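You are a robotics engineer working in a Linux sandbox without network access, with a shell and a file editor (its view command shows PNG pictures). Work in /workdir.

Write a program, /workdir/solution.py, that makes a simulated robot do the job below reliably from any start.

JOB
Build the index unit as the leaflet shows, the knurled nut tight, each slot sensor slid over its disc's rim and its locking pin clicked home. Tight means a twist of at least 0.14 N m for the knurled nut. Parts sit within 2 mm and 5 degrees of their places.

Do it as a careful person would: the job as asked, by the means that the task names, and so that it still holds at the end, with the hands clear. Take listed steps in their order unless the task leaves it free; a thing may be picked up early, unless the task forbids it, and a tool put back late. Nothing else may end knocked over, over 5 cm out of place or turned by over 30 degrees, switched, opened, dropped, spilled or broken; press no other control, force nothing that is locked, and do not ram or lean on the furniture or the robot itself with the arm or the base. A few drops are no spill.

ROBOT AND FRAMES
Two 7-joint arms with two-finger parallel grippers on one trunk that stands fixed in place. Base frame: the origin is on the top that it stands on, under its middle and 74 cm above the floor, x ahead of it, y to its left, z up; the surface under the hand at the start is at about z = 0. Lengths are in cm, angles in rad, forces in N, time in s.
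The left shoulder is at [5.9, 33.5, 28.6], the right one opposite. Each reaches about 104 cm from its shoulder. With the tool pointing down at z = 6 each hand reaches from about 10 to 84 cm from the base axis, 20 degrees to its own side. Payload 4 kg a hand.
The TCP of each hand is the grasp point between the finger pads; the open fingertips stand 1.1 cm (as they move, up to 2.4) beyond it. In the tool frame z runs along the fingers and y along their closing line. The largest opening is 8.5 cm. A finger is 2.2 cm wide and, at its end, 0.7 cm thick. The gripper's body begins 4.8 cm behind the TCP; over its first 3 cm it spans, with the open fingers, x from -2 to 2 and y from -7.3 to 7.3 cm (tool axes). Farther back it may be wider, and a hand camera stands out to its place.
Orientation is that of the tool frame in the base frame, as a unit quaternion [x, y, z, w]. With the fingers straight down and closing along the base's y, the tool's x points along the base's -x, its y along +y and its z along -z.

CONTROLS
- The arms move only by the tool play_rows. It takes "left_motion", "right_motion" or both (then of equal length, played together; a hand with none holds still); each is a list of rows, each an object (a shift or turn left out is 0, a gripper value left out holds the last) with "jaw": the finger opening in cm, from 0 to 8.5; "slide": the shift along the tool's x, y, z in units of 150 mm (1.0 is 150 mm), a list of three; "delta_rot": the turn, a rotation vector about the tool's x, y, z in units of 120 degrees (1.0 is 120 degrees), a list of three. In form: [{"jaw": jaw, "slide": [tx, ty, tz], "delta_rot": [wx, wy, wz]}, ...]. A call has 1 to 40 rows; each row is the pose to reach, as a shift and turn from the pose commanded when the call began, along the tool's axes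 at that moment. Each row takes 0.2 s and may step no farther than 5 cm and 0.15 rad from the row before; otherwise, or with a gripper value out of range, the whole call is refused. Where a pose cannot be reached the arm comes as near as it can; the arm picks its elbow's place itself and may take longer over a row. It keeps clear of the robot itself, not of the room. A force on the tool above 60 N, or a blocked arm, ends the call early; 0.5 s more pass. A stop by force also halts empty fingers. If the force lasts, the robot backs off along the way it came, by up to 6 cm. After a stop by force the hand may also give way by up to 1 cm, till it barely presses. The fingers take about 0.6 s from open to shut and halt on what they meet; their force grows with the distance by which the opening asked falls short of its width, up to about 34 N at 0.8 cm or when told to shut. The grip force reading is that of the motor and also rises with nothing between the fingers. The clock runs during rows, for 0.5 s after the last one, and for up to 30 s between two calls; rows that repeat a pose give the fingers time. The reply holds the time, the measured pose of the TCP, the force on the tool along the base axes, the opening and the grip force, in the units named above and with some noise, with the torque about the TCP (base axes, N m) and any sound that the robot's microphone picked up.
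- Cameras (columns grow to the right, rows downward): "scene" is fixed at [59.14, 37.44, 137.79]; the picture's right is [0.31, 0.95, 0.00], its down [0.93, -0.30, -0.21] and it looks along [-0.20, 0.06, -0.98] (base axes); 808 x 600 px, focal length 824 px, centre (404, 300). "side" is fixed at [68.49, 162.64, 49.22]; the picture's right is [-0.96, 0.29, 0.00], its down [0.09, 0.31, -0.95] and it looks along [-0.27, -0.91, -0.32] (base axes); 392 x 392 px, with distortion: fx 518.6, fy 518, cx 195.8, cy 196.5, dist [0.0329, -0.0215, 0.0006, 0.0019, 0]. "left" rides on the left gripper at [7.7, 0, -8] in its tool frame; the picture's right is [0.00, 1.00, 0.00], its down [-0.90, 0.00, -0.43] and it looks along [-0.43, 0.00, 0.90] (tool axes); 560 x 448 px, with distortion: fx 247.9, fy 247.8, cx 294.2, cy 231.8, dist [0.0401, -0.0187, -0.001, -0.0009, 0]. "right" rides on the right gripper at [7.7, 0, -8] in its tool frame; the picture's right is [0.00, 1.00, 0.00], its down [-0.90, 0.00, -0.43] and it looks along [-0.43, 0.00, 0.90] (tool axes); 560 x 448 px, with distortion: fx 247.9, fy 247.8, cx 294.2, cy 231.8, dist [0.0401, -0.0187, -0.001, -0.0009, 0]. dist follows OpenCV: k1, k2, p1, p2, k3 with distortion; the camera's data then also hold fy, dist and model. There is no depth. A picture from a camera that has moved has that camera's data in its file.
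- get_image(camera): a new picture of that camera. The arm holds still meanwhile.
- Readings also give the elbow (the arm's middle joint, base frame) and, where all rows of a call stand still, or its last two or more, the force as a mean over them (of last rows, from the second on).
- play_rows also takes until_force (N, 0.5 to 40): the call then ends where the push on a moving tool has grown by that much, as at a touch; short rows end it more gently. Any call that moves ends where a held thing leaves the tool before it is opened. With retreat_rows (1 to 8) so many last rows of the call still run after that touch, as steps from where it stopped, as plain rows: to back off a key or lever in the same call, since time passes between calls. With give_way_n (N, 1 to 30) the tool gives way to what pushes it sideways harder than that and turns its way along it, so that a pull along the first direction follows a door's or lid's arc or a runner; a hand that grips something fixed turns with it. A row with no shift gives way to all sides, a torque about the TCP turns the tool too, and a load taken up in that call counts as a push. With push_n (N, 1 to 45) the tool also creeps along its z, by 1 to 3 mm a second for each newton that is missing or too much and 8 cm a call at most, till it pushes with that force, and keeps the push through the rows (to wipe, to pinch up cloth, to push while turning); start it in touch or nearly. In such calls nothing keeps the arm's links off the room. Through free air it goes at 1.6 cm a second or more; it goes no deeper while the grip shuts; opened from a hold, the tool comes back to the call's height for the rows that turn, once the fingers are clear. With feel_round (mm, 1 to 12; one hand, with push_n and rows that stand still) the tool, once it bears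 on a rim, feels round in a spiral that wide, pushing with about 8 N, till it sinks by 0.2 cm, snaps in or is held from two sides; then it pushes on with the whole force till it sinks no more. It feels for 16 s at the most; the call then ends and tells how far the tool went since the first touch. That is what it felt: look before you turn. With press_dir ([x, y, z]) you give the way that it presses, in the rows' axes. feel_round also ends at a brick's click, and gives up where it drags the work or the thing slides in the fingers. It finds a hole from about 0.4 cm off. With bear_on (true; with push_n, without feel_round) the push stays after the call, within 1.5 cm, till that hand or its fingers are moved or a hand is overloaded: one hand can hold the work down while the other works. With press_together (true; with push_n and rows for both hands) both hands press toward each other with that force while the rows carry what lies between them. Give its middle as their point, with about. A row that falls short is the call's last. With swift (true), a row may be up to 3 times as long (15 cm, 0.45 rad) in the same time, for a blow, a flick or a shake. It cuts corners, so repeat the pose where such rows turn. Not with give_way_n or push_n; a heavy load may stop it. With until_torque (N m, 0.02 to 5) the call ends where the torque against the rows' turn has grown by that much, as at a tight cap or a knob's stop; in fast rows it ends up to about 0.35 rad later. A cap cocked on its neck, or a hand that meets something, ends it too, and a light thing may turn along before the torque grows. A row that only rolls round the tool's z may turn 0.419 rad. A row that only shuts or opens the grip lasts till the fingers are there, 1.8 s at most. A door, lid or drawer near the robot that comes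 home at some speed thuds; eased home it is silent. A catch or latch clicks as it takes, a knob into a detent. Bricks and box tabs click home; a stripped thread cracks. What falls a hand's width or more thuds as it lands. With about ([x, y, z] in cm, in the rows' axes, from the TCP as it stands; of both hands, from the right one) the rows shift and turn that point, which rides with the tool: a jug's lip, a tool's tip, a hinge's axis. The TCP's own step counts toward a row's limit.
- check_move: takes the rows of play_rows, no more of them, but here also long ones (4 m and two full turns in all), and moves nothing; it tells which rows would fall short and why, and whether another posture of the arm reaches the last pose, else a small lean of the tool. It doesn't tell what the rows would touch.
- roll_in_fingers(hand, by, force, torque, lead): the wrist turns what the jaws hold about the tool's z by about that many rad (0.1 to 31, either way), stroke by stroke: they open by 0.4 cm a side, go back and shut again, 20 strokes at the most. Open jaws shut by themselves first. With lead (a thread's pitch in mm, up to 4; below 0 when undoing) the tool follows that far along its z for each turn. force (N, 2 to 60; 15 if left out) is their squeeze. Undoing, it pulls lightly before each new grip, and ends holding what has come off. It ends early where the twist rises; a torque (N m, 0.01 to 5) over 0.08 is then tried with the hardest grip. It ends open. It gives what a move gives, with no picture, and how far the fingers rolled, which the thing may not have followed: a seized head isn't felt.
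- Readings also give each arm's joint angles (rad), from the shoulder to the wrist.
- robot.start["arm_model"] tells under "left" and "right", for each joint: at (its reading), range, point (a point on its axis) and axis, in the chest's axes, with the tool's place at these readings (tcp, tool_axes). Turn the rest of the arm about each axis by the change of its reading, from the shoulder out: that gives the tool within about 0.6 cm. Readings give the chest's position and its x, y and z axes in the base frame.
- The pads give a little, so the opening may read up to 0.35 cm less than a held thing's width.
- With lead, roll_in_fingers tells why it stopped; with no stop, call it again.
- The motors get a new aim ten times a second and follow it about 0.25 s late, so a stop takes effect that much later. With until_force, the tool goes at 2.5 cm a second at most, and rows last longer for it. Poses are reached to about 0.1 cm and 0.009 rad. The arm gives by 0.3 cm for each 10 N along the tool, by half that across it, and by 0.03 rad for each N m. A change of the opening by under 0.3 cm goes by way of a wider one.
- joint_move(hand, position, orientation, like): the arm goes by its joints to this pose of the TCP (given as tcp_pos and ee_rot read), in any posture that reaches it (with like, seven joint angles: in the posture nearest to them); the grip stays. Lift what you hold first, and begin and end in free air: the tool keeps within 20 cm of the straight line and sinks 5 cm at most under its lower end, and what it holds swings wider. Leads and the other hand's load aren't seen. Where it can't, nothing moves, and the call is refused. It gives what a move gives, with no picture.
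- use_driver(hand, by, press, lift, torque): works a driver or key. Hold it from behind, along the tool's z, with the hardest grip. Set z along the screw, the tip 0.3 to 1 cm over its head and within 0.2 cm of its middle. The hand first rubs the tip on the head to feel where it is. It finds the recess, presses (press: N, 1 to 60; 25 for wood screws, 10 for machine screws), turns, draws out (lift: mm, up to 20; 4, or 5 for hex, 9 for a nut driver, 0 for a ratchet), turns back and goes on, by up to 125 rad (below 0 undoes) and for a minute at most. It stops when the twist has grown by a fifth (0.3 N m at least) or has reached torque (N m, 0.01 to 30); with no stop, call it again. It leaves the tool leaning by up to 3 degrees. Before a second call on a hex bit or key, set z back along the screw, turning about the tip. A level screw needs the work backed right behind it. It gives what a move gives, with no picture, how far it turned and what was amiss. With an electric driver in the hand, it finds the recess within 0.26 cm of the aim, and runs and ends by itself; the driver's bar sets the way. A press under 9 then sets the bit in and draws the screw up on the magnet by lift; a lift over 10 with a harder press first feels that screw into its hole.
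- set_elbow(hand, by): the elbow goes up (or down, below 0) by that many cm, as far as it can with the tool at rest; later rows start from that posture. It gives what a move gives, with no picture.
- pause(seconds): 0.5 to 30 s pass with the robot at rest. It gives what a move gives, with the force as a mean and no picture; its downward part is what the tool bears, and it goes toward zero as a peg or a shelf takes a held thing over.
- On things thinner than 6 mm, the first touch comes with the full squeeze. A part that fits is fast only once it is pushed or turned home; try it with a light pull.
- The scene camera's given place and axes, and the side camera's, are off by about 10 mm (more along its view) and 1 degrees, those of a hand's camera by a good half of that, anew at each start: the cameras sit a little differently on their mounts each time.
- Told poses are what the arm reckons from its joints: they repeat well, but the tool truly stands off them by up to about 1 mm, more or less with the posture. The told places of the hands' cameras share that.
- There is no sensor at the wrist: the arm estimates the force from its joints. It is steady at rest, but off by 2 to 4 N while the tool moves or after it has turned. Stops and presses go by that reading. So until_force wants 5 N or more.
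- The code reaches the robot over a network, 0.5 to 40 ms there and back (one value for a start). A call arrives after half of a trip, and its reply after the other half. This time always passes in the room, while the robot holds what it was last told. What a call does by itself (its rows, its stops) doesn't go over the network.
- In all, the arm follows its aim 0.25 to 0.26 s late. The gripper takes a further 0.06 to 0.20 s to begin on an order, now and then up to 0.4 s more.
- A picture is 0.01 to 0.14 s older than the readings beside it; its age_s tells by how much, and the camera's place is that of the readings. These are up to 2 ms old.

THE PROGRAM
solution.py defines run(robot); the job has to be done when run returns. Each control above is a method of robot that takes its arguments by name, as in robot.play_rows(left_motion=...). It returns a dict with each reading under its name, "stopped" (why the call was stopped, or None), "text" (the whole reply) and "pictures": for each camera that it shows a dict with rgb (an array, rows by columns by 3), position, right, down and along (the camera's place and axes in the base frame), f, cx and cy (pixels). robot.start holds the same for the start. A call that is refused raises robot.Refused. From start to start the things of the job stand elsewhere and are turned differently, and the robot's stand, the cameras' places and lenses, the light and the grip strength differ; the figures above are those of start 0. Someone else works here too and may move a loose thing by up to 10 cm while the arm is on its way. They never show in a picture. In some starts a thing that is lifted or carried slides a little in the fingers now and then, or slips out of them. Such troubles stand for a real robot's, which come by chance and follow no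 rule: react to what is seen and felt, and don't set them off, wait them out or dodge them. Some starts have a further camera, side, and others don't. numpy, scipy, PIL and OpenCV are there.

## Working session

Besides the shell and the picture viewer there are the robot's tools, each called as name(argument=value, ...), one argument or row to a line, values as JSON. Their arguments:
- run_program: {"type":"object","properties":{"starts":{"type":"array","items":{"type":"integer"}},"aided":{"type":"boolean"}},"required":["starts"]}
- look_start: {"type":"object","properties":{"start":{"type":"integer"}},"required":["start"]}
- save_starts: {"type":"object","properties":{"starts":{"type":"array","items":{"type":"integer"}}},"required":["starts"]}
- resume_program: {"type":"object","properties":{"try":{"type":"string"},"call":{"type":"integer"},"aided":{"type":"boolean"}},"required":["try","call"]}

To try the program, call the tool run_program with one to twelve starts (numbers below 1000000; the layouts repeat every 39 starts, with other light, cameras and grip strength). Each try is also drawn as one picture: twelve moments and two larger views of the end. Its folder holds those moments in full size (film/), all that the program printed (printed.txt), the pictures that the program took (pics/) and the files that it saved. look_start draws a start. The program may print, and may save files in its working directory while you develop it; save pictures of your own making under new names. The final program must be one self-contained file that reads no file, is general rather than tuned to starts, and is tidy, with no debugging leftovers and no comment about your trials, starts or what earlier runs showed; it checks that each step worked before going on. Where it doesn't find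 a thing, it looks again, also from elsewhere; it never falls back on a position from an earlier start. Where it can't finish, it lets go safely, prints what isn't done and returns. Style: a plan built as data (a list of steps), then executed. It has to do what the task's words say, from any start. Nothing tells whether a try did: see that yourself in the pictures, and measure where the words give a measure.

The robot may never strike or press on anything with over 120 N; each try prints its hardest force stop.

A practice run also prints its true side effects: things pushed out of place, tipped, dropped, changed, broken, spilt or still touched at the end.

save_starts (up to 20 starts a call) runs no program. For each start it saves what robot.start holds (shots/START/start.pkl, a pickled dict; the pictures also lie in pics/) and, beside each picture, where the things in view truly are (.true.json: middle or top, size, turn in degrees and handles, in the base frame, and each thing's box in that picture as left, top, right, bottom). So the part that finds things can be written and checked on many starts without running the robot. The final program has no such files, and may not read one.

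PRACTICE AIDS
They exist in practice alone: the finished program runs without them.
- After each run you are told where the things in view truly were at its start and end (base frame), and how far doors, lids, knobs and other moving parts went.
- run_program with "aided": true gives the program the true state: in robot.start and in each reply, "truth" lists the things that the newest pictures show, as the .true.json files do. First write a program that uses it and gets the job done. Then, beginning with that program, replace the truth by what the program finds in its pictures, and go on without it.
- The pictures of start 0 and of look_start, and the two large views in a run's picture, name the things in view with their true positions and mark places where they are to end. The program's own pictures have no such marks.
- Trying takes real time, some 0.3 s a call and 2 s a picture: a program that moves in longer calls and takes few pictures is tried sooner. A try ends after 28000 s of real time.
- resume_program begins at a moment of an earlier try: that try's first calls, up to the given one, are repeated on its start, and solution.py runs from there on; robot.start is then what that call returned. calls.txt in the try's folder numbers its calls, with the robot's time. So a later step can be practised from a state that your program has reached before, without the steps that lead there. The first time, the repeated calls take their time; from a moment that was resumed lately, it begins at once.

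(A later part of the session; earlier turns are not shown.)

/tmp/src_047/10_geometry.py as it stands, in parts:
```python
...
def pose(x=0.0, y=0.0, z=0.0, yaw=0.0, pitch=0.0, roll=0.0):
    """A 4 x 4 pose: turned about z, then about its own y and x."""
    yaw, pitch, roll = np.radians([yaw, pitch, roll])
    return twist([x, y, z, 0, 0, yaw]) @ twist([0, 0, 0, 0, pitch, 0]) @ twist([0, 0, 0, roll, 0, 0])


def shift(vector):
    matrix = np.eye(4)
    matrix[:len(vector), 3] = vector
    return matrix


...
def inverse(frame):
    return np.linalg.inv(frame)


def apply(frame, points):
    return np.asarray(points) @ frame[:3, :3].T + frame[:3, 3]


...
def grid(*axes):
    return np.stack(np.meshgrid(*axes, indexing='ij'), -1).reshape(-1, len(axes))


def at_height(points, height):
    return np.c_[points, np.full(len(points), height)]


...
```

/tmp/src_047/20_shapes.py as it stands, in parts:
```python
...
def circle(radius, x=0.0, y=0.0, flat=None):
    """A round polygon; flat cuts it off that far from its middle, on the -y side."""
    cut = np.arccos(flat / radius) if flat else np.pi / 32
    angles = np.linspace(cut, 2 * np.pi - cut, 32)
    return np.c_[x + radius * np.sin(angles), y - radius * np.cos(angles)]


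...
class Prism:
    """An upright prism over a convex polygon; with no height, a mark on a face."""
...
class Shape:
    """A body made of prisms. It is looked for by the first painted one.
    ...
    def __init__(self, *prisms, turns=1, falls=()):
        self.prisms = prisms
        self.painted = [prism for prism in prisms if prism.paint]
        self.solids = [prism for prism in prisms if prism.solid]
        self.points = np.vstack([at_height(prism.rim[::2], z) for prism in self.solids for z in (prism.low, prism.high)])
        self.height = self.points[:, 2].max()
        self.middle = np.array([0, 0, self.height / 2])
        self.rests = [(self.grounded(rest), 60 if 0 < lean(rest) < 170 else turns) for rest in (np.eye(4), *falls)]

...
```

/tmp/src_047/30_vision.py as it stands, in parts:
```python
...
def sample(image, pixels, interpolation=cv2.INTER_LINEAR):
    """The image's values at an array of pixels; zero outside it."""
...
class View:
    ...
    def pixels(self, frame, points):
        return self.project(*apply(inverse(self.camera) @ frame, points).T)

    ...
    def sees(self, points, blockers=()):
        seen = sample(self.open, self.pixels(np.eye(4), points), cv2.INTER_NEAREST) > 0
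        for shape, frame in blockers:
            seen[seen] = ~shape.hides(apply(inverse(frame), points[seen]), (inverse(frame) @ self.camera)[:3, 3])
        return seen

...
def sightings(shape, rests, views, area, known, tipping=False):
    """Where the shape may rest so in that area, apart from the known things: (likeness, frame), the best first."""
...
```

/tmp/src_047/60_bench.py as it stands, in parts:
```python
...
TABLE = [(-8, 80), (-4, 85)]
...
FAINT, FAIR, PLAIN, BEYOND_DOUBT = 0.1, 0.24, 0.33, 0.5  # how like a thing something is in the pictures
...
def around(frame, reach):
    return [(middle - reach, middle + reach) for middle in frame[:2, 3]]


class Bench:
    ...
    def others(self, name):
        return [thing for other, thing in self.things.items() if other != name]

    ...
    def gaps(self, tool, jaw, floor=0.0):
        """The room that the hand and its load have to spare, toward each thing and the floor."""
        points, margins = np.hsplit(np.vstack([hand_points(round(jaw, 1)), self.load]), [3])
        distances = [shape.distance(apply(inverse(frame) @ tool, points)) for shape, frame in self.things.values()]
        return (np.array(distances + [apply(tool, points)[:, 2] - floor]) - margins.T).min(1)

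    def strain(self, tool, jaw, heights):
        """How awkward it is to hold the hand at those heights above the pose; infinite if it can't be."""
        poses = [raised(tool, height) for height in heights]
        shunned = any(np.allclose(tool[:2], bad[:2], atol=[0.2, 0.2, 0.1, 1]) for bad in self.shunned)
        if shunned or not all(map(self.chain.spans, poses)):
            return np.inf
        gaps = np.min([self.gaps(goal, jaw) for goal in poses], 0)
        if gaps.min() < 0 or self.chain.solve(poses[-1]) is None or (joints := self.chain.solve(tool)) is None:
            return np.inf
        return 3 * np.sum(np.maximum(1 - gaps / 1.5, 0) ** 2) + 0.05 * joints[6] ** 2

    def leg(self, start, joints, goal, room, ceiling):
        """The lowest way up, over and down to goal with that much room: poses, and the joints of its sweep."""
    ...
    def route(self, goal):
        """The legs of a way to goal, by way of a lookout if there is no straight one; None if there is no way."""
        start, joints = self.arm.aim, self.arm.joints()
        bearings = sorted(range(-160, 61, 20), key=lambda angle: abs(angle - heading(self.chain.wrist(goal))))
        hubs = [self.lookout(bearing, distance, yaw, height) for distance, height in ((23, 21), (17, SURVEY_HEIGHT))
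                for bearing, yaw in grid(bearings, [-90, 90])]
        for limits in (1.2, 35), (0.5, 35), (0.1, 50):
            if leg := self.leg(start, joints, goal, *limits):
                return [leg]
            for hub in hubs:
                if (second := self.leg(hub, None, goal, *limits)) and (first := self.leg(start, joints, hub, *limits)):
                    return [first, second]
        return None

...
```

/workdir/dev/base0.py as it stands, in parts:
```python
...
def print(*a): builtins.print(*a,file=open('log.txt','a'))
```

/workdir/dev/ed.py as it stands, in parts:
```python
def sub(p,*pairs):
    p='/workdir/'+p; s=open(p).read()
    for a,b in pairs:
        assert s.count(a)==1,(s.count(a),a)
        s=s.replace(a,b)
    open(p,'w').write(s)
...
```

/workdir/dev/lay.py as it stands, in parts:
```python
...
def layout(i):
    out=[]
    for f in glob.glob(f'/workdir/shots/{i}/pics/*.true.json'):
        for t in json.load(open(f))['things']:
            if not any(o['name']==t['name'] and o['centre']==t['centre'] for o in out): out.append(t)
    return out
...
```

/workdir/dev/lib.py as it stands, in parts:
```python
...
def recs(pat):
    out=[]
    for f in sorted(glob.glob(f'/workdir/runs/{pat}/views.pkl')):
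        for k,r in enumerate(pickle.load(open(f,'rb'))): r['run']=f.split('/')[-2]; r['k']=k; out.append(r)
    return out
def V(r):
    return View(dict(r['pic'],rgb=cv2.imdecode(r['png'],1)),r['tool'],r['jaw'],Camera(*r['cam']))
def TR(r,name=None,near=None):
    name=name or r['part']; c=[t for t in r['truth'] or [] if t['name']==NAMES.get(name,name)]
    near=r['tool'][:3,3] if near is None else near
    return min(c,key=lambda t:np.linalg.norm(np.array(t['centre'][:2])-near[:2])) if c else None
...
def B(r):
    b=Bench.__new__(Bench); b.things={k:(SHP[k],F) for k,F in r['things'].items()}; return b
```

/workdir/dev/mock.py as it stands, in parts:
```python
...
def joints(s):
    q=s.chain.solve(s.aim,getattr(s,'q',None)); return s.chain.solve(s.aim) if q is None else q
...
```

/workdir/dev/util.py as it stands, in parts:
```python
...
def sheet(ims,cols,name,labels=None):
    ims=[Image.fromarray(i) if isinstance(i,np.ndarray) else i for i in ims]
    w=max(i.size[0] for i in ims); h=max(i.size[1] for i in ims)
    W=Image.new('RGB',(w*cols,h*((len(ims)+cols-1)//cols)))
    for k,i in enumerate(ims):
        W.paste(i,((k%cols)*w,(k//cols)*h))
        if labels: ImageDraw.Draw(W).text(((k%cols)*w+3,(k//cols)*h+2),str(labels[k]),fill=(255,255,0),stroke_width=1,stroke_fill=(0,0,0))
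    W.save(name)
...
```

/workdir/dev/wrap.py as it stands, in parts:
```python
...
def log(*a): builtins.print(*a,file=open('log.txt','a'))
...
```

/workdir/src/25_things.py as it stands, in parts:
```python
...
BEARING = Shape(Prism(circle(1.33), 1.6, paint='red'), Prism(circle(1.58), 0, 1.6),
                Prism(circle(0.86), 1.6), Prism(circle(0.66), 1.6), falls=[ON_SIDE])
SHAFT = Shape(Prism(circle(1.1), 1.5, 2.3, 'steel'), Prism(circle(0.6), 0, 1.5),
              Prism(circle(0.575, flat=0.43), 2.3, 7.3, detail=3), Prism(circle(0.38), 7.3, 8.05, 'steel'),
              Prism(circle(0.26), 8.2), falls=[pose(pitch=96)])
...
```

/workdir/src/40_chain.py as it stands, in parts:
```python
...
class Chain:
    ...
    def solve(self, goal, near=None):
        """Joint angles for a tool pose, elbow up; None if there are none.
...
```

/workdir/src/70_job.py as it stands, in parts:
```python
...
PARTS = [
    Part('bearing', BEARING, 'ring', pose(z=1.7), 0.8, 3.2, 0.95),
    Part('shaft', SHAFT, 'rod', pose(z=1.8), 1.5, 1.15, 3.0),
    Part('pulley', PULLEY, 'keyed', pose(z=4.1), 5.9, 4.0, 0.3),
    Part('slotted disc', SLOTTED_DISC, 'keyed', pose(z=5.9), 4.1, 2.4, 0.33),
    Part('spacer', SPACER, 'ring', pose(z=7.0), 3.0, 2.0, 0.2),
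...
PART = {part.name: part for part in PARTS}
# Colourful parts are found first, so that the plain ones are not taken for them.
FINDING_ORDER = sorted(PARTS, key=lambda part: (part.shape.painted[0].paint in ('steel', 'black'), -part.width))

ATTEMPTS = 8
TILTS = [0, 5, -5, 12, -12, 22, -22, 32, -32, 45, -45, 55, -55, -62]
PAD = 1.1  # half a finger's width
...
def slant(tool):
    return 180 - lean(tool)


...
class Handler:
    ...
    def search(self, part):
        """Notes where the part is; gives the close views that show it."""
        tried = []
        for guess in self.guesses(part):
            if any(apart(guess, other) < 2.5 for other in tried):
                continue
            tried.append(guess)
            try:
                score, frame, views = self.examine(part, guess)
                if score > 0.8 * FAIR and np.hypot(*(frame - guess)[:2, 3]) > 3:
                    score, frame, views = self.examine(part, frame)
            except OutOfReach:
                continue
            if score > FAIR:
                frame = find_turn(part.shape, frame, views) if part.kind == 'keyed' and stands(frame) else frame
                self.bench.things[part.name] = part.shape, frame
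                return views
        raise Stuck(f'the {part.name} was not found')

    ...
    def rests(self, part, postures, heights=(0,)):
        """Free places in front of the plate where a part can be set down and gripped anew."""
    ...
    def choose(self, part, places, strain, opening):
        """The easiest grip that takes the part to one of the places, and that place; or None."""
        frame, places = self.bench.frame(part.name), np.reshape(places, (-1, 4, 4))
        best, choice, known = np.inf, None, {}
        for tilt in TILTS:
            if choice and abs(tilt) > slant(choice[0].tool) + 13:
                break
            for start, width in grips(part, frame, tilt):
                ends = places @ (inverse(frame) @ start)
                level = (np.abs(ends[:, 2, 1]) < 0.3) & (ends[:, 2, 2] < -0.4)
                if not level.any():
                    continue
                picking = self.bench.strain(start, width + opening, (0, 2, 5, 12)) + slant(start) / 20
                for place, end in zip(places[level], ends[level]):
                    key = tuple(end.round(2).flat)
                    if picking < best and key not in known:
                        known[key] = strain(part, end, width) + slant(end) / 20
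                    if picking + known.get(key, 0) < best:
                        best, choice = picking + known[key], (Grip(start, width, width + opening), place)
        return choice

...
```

```bash
cd /workdir && for d in runs/0{41,46,47,50}_*; do grep -B1 -A4 '^   \. .*the held thing' $d/log.txt | grep -v view | grep '^   \.' | sed -E 's/ +/ /g; s/err \[[^]]*\] F \[[^]]*\] \S+//; s/stopped \(left hand\): the held thing left/SLIP/; s/TRUE//; s/\{[^}]*\}//' | awk -v d=${d#runs/} '{a[NR]=$0} /SLIP/{k[++n]=NR} END{for(i=1;i<=n;i++){print d; print "  ",a[k[i]-1]; print "  ",a[k[i]]; s=a[k[i]+3]; sub(/.* w /,"",s); print "     ->",s}}' | cut -c1-130; done | head -90
```

```text
041_start2
    . 193 395.9 rows [43.79 60.81 14. ] y-150 t0  w 2.55  [43.9, 60.8, 11.9] y89.0 t0 z11.2 rel 253.0 index -164.0
    . 194 399.5 swing [43.12 40.3 14.21] y-45 t0  w 0.0 SLIP thud  [49.2, 56.1, 0.7] y56.0 t180 z0.0 rel 220.0 index -164.0
     -> 3.6  [49.2, 56.1, 0.7] y56.0 t180 z0.0 rel 220.0 index -164.0
041_start2
    . 620 1340.5 rows [22.71 35.24 16. ] y-165 t22  w 1.5  [22.2, 35.1, 12.9] y167.0 t0 z11.1 
    . 621 1344.4 swing [38.55 35.58 16. ] y60 t22  w 0.0 SLIP thud  [32.9, 38.3, 0.7] y60.0 t88 z-0.4 
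     -> 2.48  [32.9, 38.3, 0.7] y60.0 t88 z-0.4 
041_start8
    . 436 902.1 rows [43.61 55.48 20. ] y-56 t0  w 1.99  [43.7, 55.4, 17.1] y-56.0 t0 z14.2 
    . 437 904.8 swing [31. 28.2 20. ] y-135 t0  w 0.0 SLIP thud  [43.6, 54.3, 1.1] y162.0 t123 z-2.6 
     -> 3.0  [43.6, 54.3, 1.1] y162.0 t123 z-2.6 
041_start8
    . 488 1016.6 rows [45.66 53.7 5. ] y-198 t0  w 1.99  [43.6, 54.3, 3.2] y162.0 t123 z-0.5 
    . 489 1019.2 swing [39.69 48.89 5.09] y-153 t0  w 0.0 SLIP  [39.3, 50.8, 1.1] y-174.0 t123 z-2.6 
     -> 3.0  [38.9, 51.4, 1.1] y-168.0 t123 z-2.6 
046_start31
    . 186 430.7 rows [48.07 67.75 14. ] y-130 t0  w 2.08 thud  [48.0, 67.6, 0.9] y-2.0 t6 z0.0 
    . 187 431.9 swing [50.16 47.4 14.14] y-155 t0  w 0.0 SLIP  [47.9, 67.5, 0.6] y-2.0 t0 z0.0 
     -> 3.41  [47.9, 67.5, 0.6] y-2.0 t0 z0.0 
047_start2
    . 433 848.4 rows [20.51 21.44 17. ] y-195 t12  w 0.0  [13.7, 23.1, 4.1] y29.0 t5 z1.1 
    . 434 849.2 swing [37.86 35.09 17. ] y45 t12  w 0.0 SLIP  [11.6, 20.5, 1.2] y-19.0 t90 z0.0 
     -> 2.99  [11.6, 20.5, 1.2] y-19.0 t90 z0.0 
047_start31
    . 178 350.3 rows [58.69 71.05 14. ] y-128 t0  w 0.0  [58.4, 71.3, 0.6] y31.0 t0 z0.0 
    . 179 351.1 swing [50.2 47.4 14.31] y-174 t0  w 0.0 SLIP  [58.4, 71.3, 0.6] y31.0 t0 z0.0 
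     -> 3.41  [58.4, 71.3, 0.6] y31.0 t0 z0.0 
047_start7
    . 180 449.6 rows [34.69 55.62 14. ] y-150 t0  w 2.02  [34.7, 55.6, 12.0] y-175.0 t0 z11.5 
    . 181 453.1 swing [28.98 26.18 14.06] y-195 t0  w 0.0 SLIP thud  [30.9, 30.9, 2.0] y-69.0 t164 z1.1 
     -> 2.99  [30.9, 30.9, 2.0] y-69.0 t164 z1.1 
047_start7
    . 231 557.1 rows [30.23 49.16 14. ] y-123 t0  w 1.44  [30.2, 49.0, 1.9] y-122.0 t27 z0.2 
    . 232 558.1 swing [29.01 26.13 14.18] y-255 t0  w 0.0 SLIP  [29.1, 49.6, 0.6] y-125.0 t0 z0.0 
     -> 3.38  [29.1, 49.6, 0.6] y-125.0 t0 z0.0 
050_start51
    . 209 413.7 rows [44.41 71.64 14. ] y-120 t0  w 0.0  [33.7, 75.8, -36.9] y-26.0 t129 z-38.7 rel 103.0 index -129.0
    . 210 414.5 swing [43.2 40.35 14.25] y-45 t0  w 0.0 SLIP thud, thud  [3.4, 124.3, -71.2] y-11.0 t93 z-72.9 rel 118.0 index -12
     -> 3.61  [-43.0, 147.0, -72.7] y159.0 t90 z-74.4 rel 288.0 index -129.0
050_start72
    . 114 280.4 swing [25.56 23.82 14.06] y-218 t31  w 3.92  [25.1, 24.3, 12.2] y128.0 t2 z11.2 
    . 115 283.1 swing [36.58 33.4 14.25] y-169 t32  w 0.0 SLIP thud  [27.2, 36.9, 0.9] y-108.0 t180 z0.0 
     -> 5.04  [27.2, 36.9, 0.9] y-108.0 t180 z0.0 
```

```bash
cd /workdir && python3 - <<'E'
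exec(open('dev/ed.py').read())
sub('src/70_job.py',("TILTS = [0, 5, -5, 12, -12, 22, -22, 32, -32, 45, -45, 55, -55, -62]","TILTS = [0, 5, -5, 11, -11, 16, -16, 23, -23, 32, -32, 45, -45, 55, -55, -62]"),
("            if choice and abs(tilt) > slant(choice[0].tool) + 13:","            if choice and abs(tilt) > slant(choice[0].tool) + 13.5:"))
sub('src/60_bench.py',("""        if gaps.min() < 0 or self.chain.solve(poses[-1]) is None or (joints := self.chain.solve(tool)) is None:
            return np.inf
        return 3 * np.sum(np.maximum(1 - gaps / 1.5, 0) ** 2) + 0.05 * joints[6] ** 2
""","""        if gaps.min() < 0 or self.chain.solve(poses[-1]) is None or (joints := self.chain.solve(tool)) is None:
            return np.inf
        wound = abs(joints[6]) / self.chain.high[6]
        return 3 * np.sum(np.maximum(1 - gaps / 1.5, 0) ** 2) + 0.4 * wound ** 2 + 3 * (wound > 0.99)
"""),
("for limits in (1.2, 35), (0.5, 35), (0.1, 50):","for limits in (1.2, 35), (0.5, 35), (0.1, 50), (0, 35):"))
E
cat dev/t7.py | head -30; cat dev/two.sh dev/all.sh; cd dev; python3 - <<'E'
from lay import layout
import collections
print(collections.Counter(t['name'] for i in range(39) for t in layout(i)))
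E
python3 mock.py 17 & python3 mock.py 7; wait
```

```text
from lib import *
cal=pickle.load(open('cal_survey.pkl','rb'))
ORDER=['shaft board','tall slot sensor','short slot sensor','timing pulley','knurled nut','ball bearing','spacer ring','locking pin','locking pin','home disc','slotted disc','index shaft']
for i in [int(a) for a in sys.argv[1:]] or STARTS:
    M,P=cal[i]; V=survey(i,M,8); L=layout(i); t0=time.time()
    s,F=find_leaflet(V,P); t=[t for t in L if 'leaf' in t['name']][0]
    out=[f'leaf {s:.2f} e{np.linalg.norm(F[:2,3]-apply(pose(*t["centre"],t["yaw"]),[0,-9.65,0])[:2]):.1f} {time.time()-t0:.0f}s']
    known=[(PLATE,P),(EASEL,F),(ARM_BASE,pose(5.9,33.3)),(ARM_BASE,pose(5.9,-33.3)),(TRUNK,pose())]
    for name in ORDER:
        t1=time.time(); S=SH[name]; f=sightings(S,V,[(-8,80),(-8,85)],known)
        err=lambda F:min(np.linalg.norm(apply(F,[.95 if 'sensor' in name else 4.4 if 'board' in name else 0,0,S.height/2])[:2]-t['centre'][:2]) for t in L if t['name']==name)
        good=[s for s,F in f if err(F)<1]; bad=[s for s,F in f if err(F)>=1]
        out.append(f"{name.split()[0][:5]} {max(good,default=0):.2f}/{max(bad,default=0):.2f}"+(f" e{err(f[0][1]):.1f}!" if f and err(f[0][1])>.45 else ''))
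        if 'index' in name: out.append(str([(round(float(s),2),*map(int,F[:2,3]),int(lean(F))) for s,F in f[:4]]))
        if f: known.append((S,f[0][1]))
    print(i,' '.join(out),f'{time.time()-t0:.0f}s',flush=True)
#!/bin/bash
export OMP_NUM_THREADS=1 OPENBLAS_NUM_THREADS=1
cd /workdir/dev
python3 $1 0 7 12 17 23 26 > /tmp/a.txt 2>&1 & python3 $1 29 30 31 34 35 37 > /tmp/b.txt 2>&1; wait; cat /tmp/a.txt /tmp/b.txt
#!/bin/bash
export OMP_NUM_THREADS=1 OPENBLAS_NUM_THREADS=1
cd /workdir/dev
python3 $1 $(seq 0 19) > /tmp/a.txt 2>&1 & python3 $1 $(seq 20 38) > /tmp/b.txt 2>&1; wait; cat /tmp/a.txt /tmp/b.txt
Counter({'locking pin': 78, 'ball bearing': 39, 'index shaft': 39, 'timing pulley': 39, 'slotted disc': 39, 'spacer ring': 39, 'home disc': 39, 'short slot sensor': 39, 'tall slot sensor': 39, 'knurled nut': 39, 'shaft board': 39, 'index unit leaflet': 38})
7 c6 23 0 5 0 0 0 0 45x-1 32x-6R,0x9 -16 23 88s
17 c6 5 32 23 0 16 0 0 0x-1R,45x-1 23x5R,0x9 -16 11 103s
```

```bash
cd /workdir && cat > dev/t31.py <<'E'
from lib import *
OLD=Shape(Prism(circle(1.1), 1.5, 2.3, 'steel'), Prism(circle(0.6), 0, 1.5),
              Prism(circle(0.6, flat=0.44), 2.3, 7.0, detail=2), Prism(circle(0.39), 7.0, 8.05, 'steel'), Prism(circle(0.3), 8.2),
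              falls=[pose(pitch=96)])
for d in sorted(glob.glob('/workdir/runs/0'+sys.argv[1]+'_*')):
    R=recs(d.split('/')[-1]); ex=[r for r in R if r['part']=='shaft' and 'examine' in r['who']][:2]
    if not ex: continue
    last=ex[0]; t=TR(last,'shaft'); sv=[V(dict(r,cam=last['cam'])) for r in R if 'survey' in r['who']][:9]; o=[]
    known=B(last).others('shaft'); known=[k for k in known if k[0] is not BEARING]+[(BEARING,[r for r in R if r['part']=='bearing'][0]['things']['bearing'])]
    for sh in OLD,SHAFT:
        for vs,area in (sv,TABLE),([V(r) for r in ex],around(shift(t['centre']),5)):
            f=sightings(sh,sh.rests[:1],vs,area,known); err=lambda F:np.linalg.norm(F[:2,3]-t['centre'][:2])
            o.append(f"{max([s for s,F in f if err(F)<1],default=0):.2f}/{max([s for s,F in f if err(F)>=1],default=0):.2f} e{err(f[0][1]):.2f}")
    print(d[-7:],*o,sep='  ',flush=True)
E
cd dev; export OMP_NUM_THREADS=1; python3 t31.py 47 > /tmp/o1 2>&1 & python3 t31.py 50 >/tmp/o2 2>&1; wait; cat /tmp/o1 /tmp/o2
```

```text
start14  0.38/0.15 e0.27  0.41/0.00 e0.18  0.36/0.15 e0.30  0.39/0.00 e0.15
start17  0.47/0.16 e0.10  0.45/0.00 e0.08  0.51/0.18 e0.07  0.47/0.00 e0.08
_start2  0.25/0.15 e0.09  0.41/0.00 e0.07  0.27/0.14 e0.13  0.38/0.00 e0.04
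start29  0.44/0.13 e0.07  0.49/0.00 e0.04  0.42/0.11 e0.07  0.54/0.00 e0.03
start31  0.39/0.16 e0.07  0.34/0.00 e0.10  0.41/0.18 e0.03  0.40/0.00 e0.05
start37  0.33/0.12 e0.05  0.42/0.00 e0.08  0.31/0.12 e0.07  0.45/0.00 e0.05
_start7  0.37/0.12 e0.05  0.45/0.00 e0.06  0.37/0.13 e0.04  0.46/0.00 e0.06
_start8  0.32/0.11 e0.09  0.34/0.00 e0.05  0.33/0.11 e0.08  0.36/0.00 e0.03
start17  0.51/0.17 e0.11  0.44/0.00 e0.08  0.52/0.15 e0.07  0.47/0.00 e0.08
start39  0.44/0.12 e0.08  0.46/0.00 e0.09  0.44/0.11 e0.04  0.47/0.00 e0.09
start40  0.34/0.12 e0.02  0.44/0.00 e0.02  0.34/0.12 e0.01  0.45/0.00 e0.02
start51  0.28/0.13 e0.12  0.43/0.12 e0.11  0.28/0.11 e0.08  0.45/0.11 e0.12
start54  0.42/0.11 e0.08  0.43/0.00 e0.10  0.42/0.11 e0.08  0.42/0.00 e0.08
start60  0.41/0.14 e0.05  0.46/0.00 e0.02  0.41/0.15 e0.05  0.46/0.00 e0.04
start65  0.45/0.14 e0.07  0.41/0.00 e0.04  0.43/0.15 e0.07  0.43/0.00 e0.03
start72  0.23/0.15 e0.03  0.28/0.00 e0.03  0.24/0.16 e0.07  0.31/0.00 e0.02
```

```bash
cd /workdir && cat > dev/t32.py <<'E'
import glob,re,collections,numpy as np,sys
G=collections.defaultdict(list);Bd=collections.defaultdict(list)
for f in sorted(glob.glob('/workdir/runs/0*/log.txt')):
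    if f.split('/')[-2]<sys.argv[1]: continue
    true=None
    for l in open(f):
        m=re.search(r'TRUE \[([^]]*)\] y\S+ t(\d+)',l)
        if m and l.startswith('   .'): true=np.array(eval(m[1])); tilt=int(m[2])
        m=re.match(r'  examine ([a-z ]+) (\d\.\d+) \[([^]]*)\]',l)
        if m and true is not None:
            p=np.array(m[3].split(),float); ok=np.linalg.norm(p[:2]-true[:2])<(4.5 if tilt>20 and m[1][-3:] in('aft','sor') else 2)
            (G if ok else Bd)[m[1].replace('first ','').replace('second ','')].append(m[2][2:]+'*'*(tilt>20))
for k in G: print(k,len(G[k]),sorted(G[k])[:9],'| bad',sorted(Bd[k])[::-1][:7])
E
python3 dev/t32.py 046 | tr -d "',"
```

```text
bearing 28 [74 75 77 78 78 78 79 79 79] | bad [23 23 22 13 12]
shaft 27 [20* 31 34 34 34 34 34* 36* 40] | bad []
pulley 24 [60 75 77 78 78 79 79 79 79] | bad [21*]
slotted disc 25 [35 37 37 39 39 40 40 41 41] | bad [39* 07 05]
spacer 25 [73* 74* 76 76 80 81 82 83 83] | bad [87 71]
home disc 24 [39 40 41 41 41 41 41 41 41] | bad []
nut 24 [51 51 52 52 52 54 54 55 55] | bad [10* 00* 00*]
short sensor 38 [13* 48* 55 56 56 56* 58 59 60] | bad []
tall sensor 21 [24* 47* 50* 56* 60 61 62 64 64] | bad []
pin 25 [37* 49* 58 65 66 66 66 66 68] | bad [73 69]
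```

```bash
cd /workdir && ls runs/003_start4 runs/003_start4/pics runs/004_start0/pics runs/005_start0/pics pics /tmp/*.png 2>/dev/null | head -60
```

```text
/tmp/a.png

pics:
a.png
b.png
c.png
l0.png
l1.png
l2.png
scenes0.png
scenes1.png
scenes2.png
scenes3.png

runs/003_start4:
pics

runs/003_start4/pics:
000_left.json
000_left.png
000_right.json
000_right.png
000_scene.json
000_scene.png
000_side.json
000_side.png

runs/004_start0/pics:
000_left.json
000_left.png
000_right.json
000_right.png
000_scene.json
000_scene.png
000_side.json
000_side.png
002_left.json
002_left.png
004_left.json
004_left.png
007_left.json
007_left.png
009_left.json
009_left.png
011_left.json
011_left.png
013_left.json
013_left.png
016_left.json
016_left.png

runs/005_start0/pics:
000_left.json
000_left.png
000_right.json
000_right.png
000_scene.json
000_scene.png
000_side.json
000_side.png
```

```bash
cd /workdir && python3 -c "
from PIL import Image
for f in ['l0','l1','l2']: print(Image.open(f'pics/{f}.png').size)"
```

```text
(1680, 1920)
(1680, 1920)
(1680, 1920)
```

View /workdir/pics/l2.png

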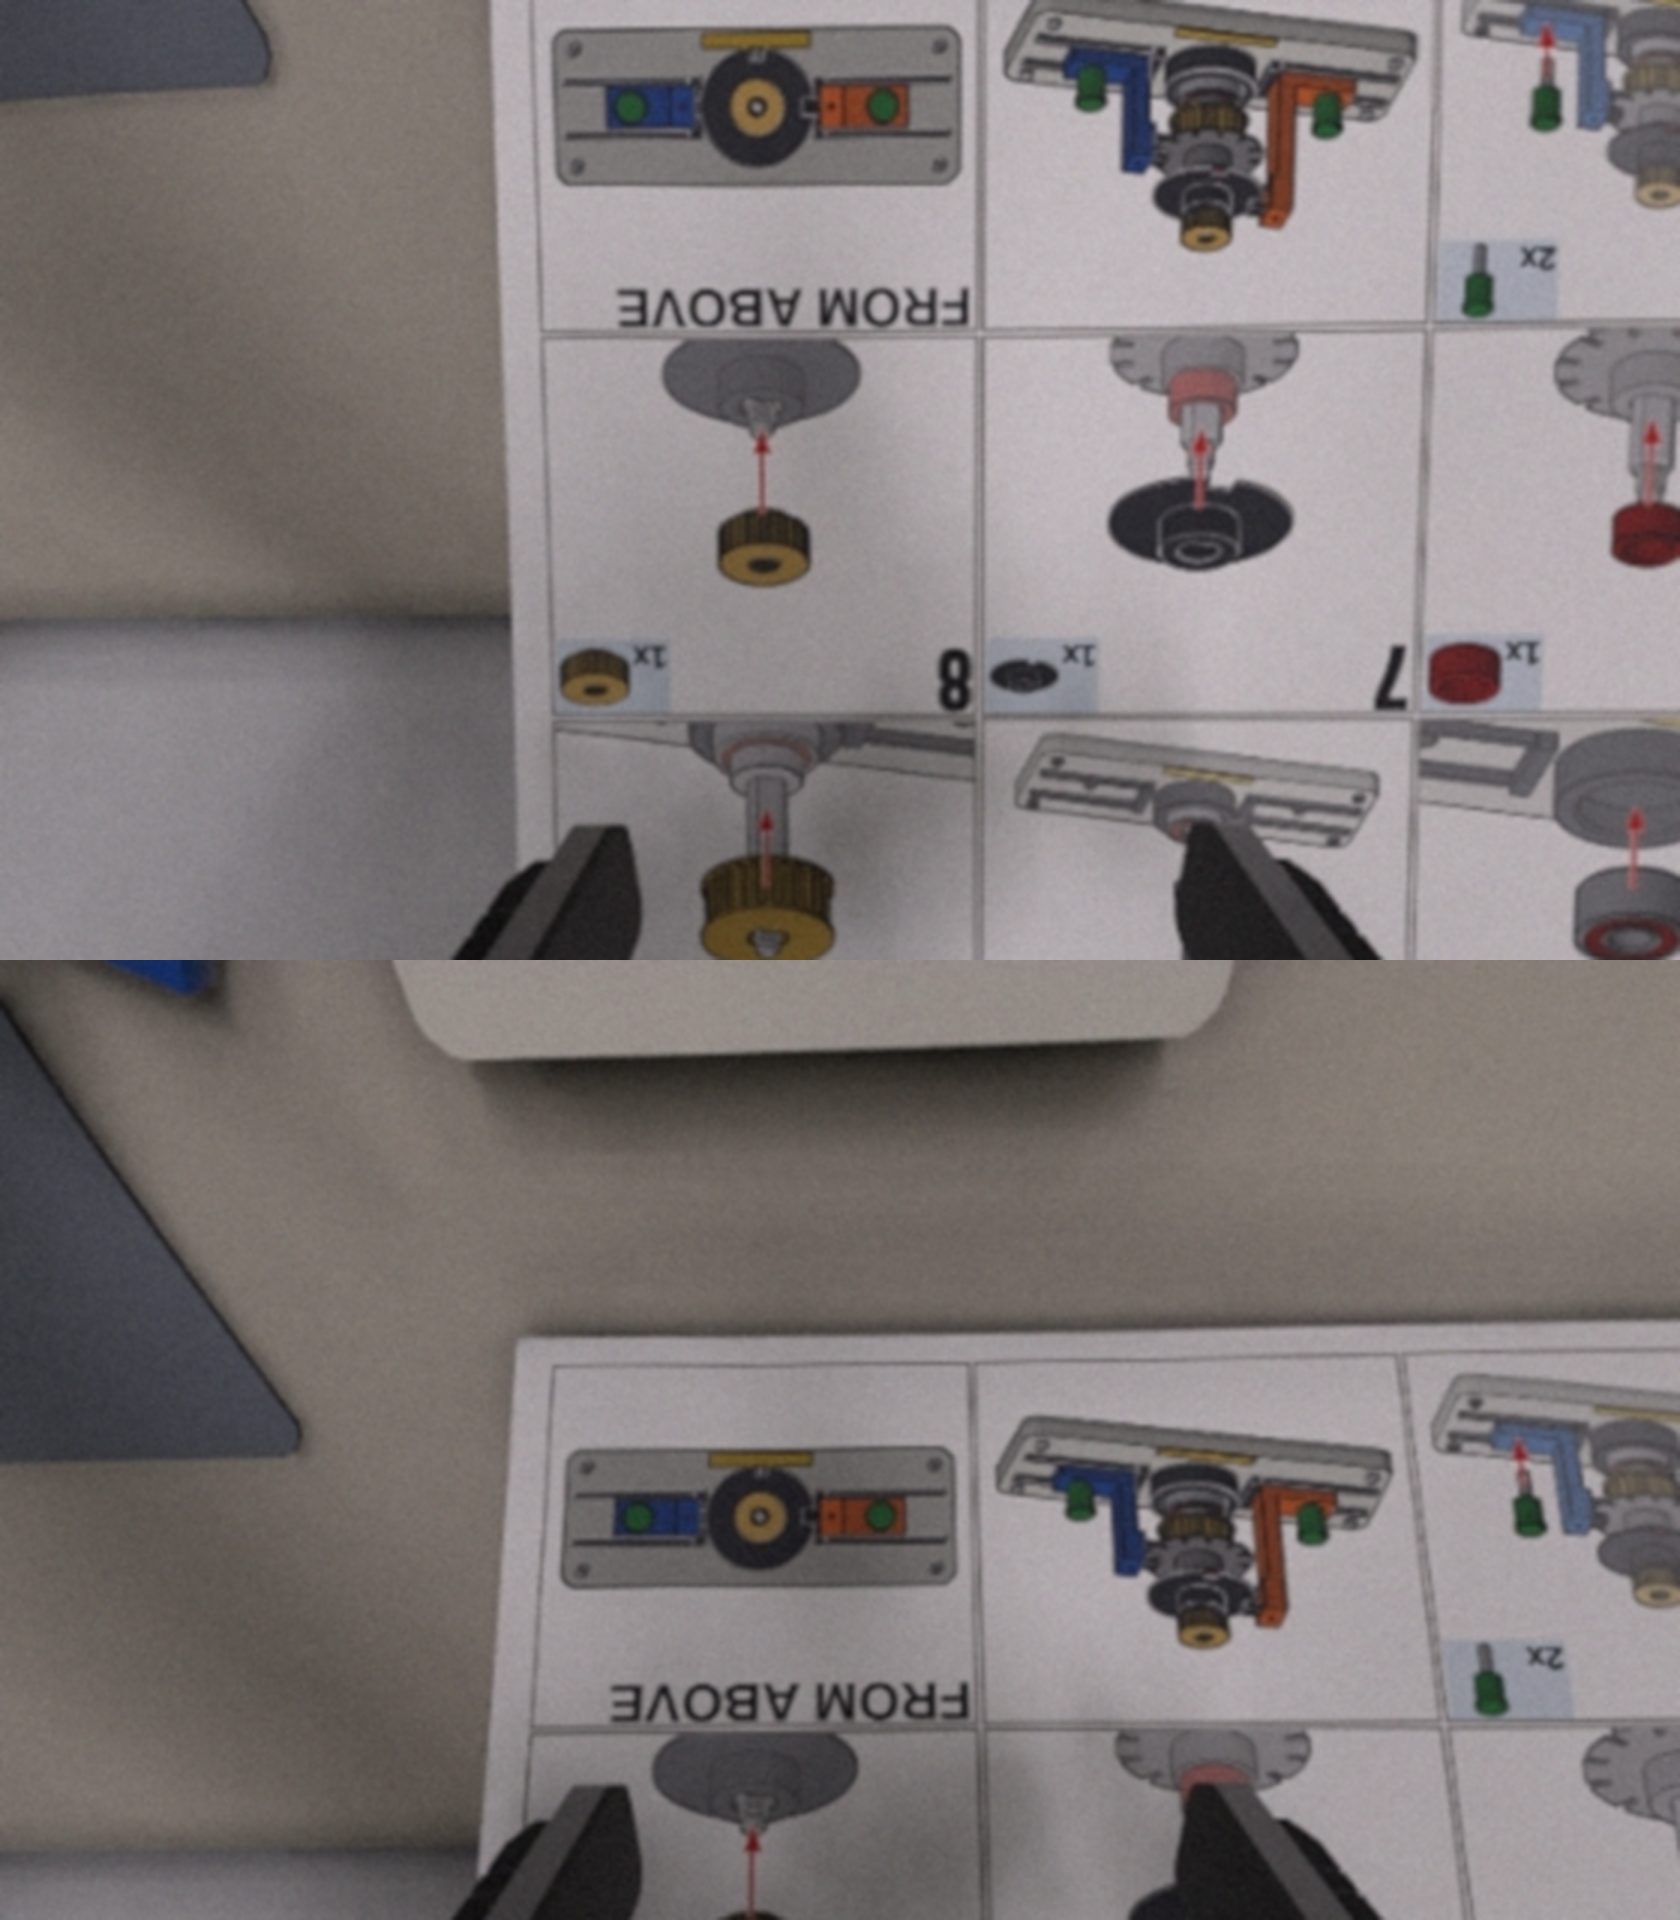

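```bash
cd /workdir && cat > dev/t33.py <<'E'
from lib import *
seen={}
for d in sorted(glob.glob('/workdir/runs/0[345]*/views.pkl'))[::-1]:
    run=d.split('/')[-2]; L=int(run.split('start')[1])%39
    if L in seen or run<'037': continue
    try: R=recs(run)
    except Exception: continue
    if not R or 'leaflet' not in R[-1]['things']: continue
    F=R[-1]['things']['leaflet']; pts=apply(F,grid(np.linspace(27,0,180),np.linspace(-21,21,280),[0])[:,[1,0,2]])
    tot=0;W=1e-9
    for r in R[:22]:
        v=V(dict(r,cam=R[-1]['cam'])); c=apply(inverse(v.camera),pts); w=v.sees(pts)*(c[:,2]>3)*(20/np.linalg.norm(c,axis=1))**8*((inverse(F)@v.camera)[2,3]>8)
        tot=tot+w[:,None]*sample(v.picture['rgb'],v.pixels(np.eye(4),pts)); W=W+w[:,None]
    im=(tot/W).reshape(180,280,3); seen[L]=np.uint8(np.clip(im*230/np.percentile(im,80,axis=(0,1)),0,255))
K=sorted(seen); sheet([seen[k] for k in K],5,'/tmp/a.png',K)
E
cd dev; python3 t33.py
```

```text
(no output)
```

View /tmp/a.png

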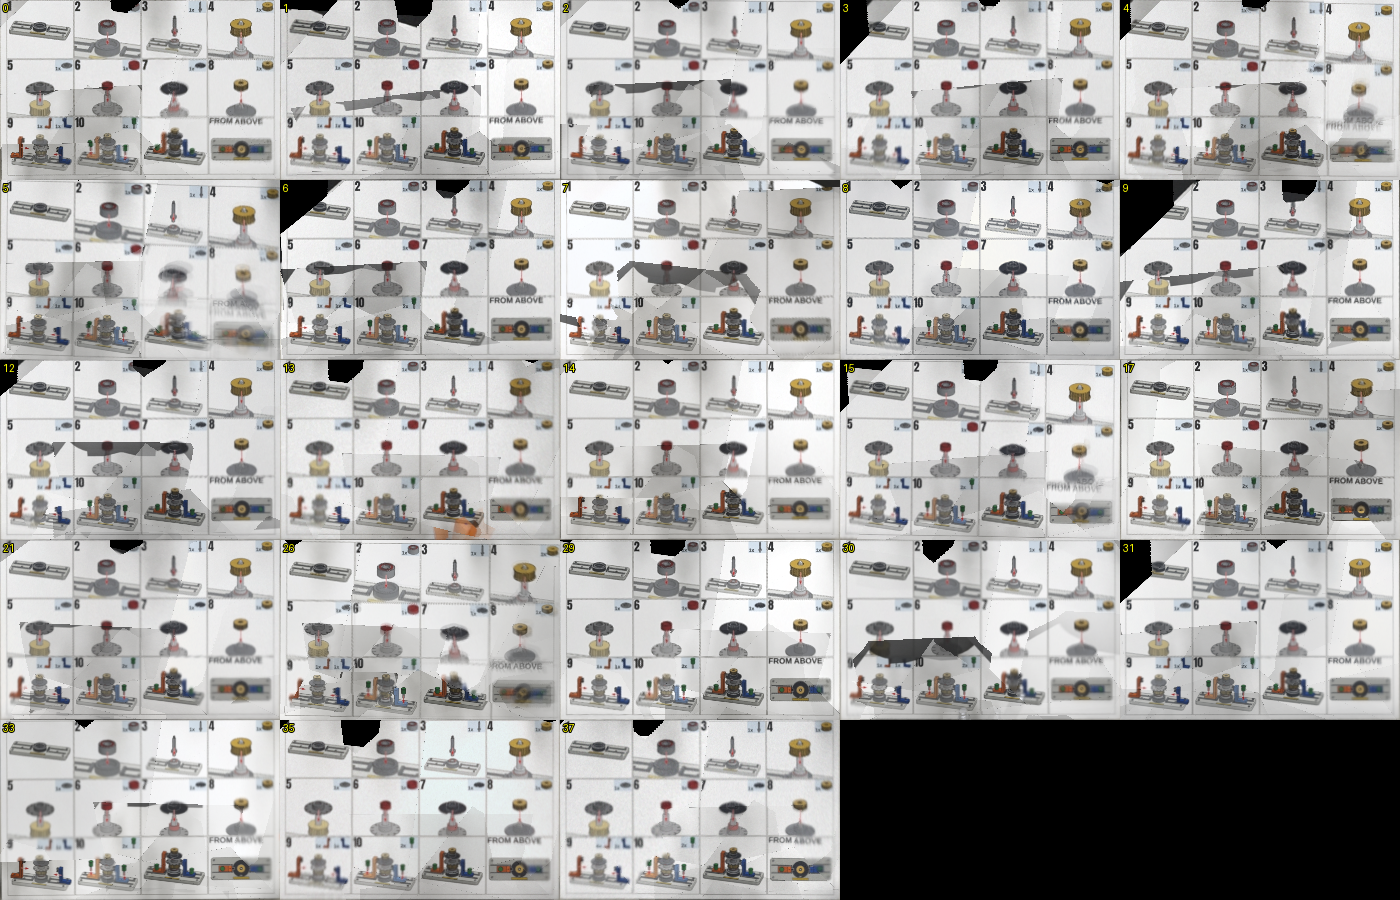

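```bash
cd /workdir && python3 - <<'E'
exec(open('dev/ed.py').read())
sub('src/20_shapes.py',("""        self.solids = [prism for prism in prisms if prism.solid]
        self.points = np.vstack([at_height(prism.rim[::2], z) for prism in self.solids for z in (prism.low, prism.high)])
""","""        self.drab = all(prism.paint in ('steel', 'black') for prism in self.painted)
        self.solids = [prism for prism in prisms if prism.solid]
        self.points = np.vstack([at_height(each.rim[::2], z) for each in self.solids for z in (each.low, each.high)])
"""))
sub('src/70_job.py',("""# Colourful parts are found first, so that the plain ones are not taken for them.
FINDING_ORDER = sorted(PARTS, key=lambda part: (part.shape.painted[0].paint in ('steel', 'black'), -part.width))""",
"""# Colourful parts are found first, so that the drab ones are not taken for them.
FINDING_ORDER = sorted(PARTS, key=lambda part: (part.shape.drab, -part.width))"""),
("""            if score > FAIR:
                frame = find_turn""","""            if score > FAIR * (0.95 if part.shape.drab else 1.2):
                frame = find_turn"""))
E
dev/build.sh "ATTEMPTS=5"
```

```text
1730 solution.py
```

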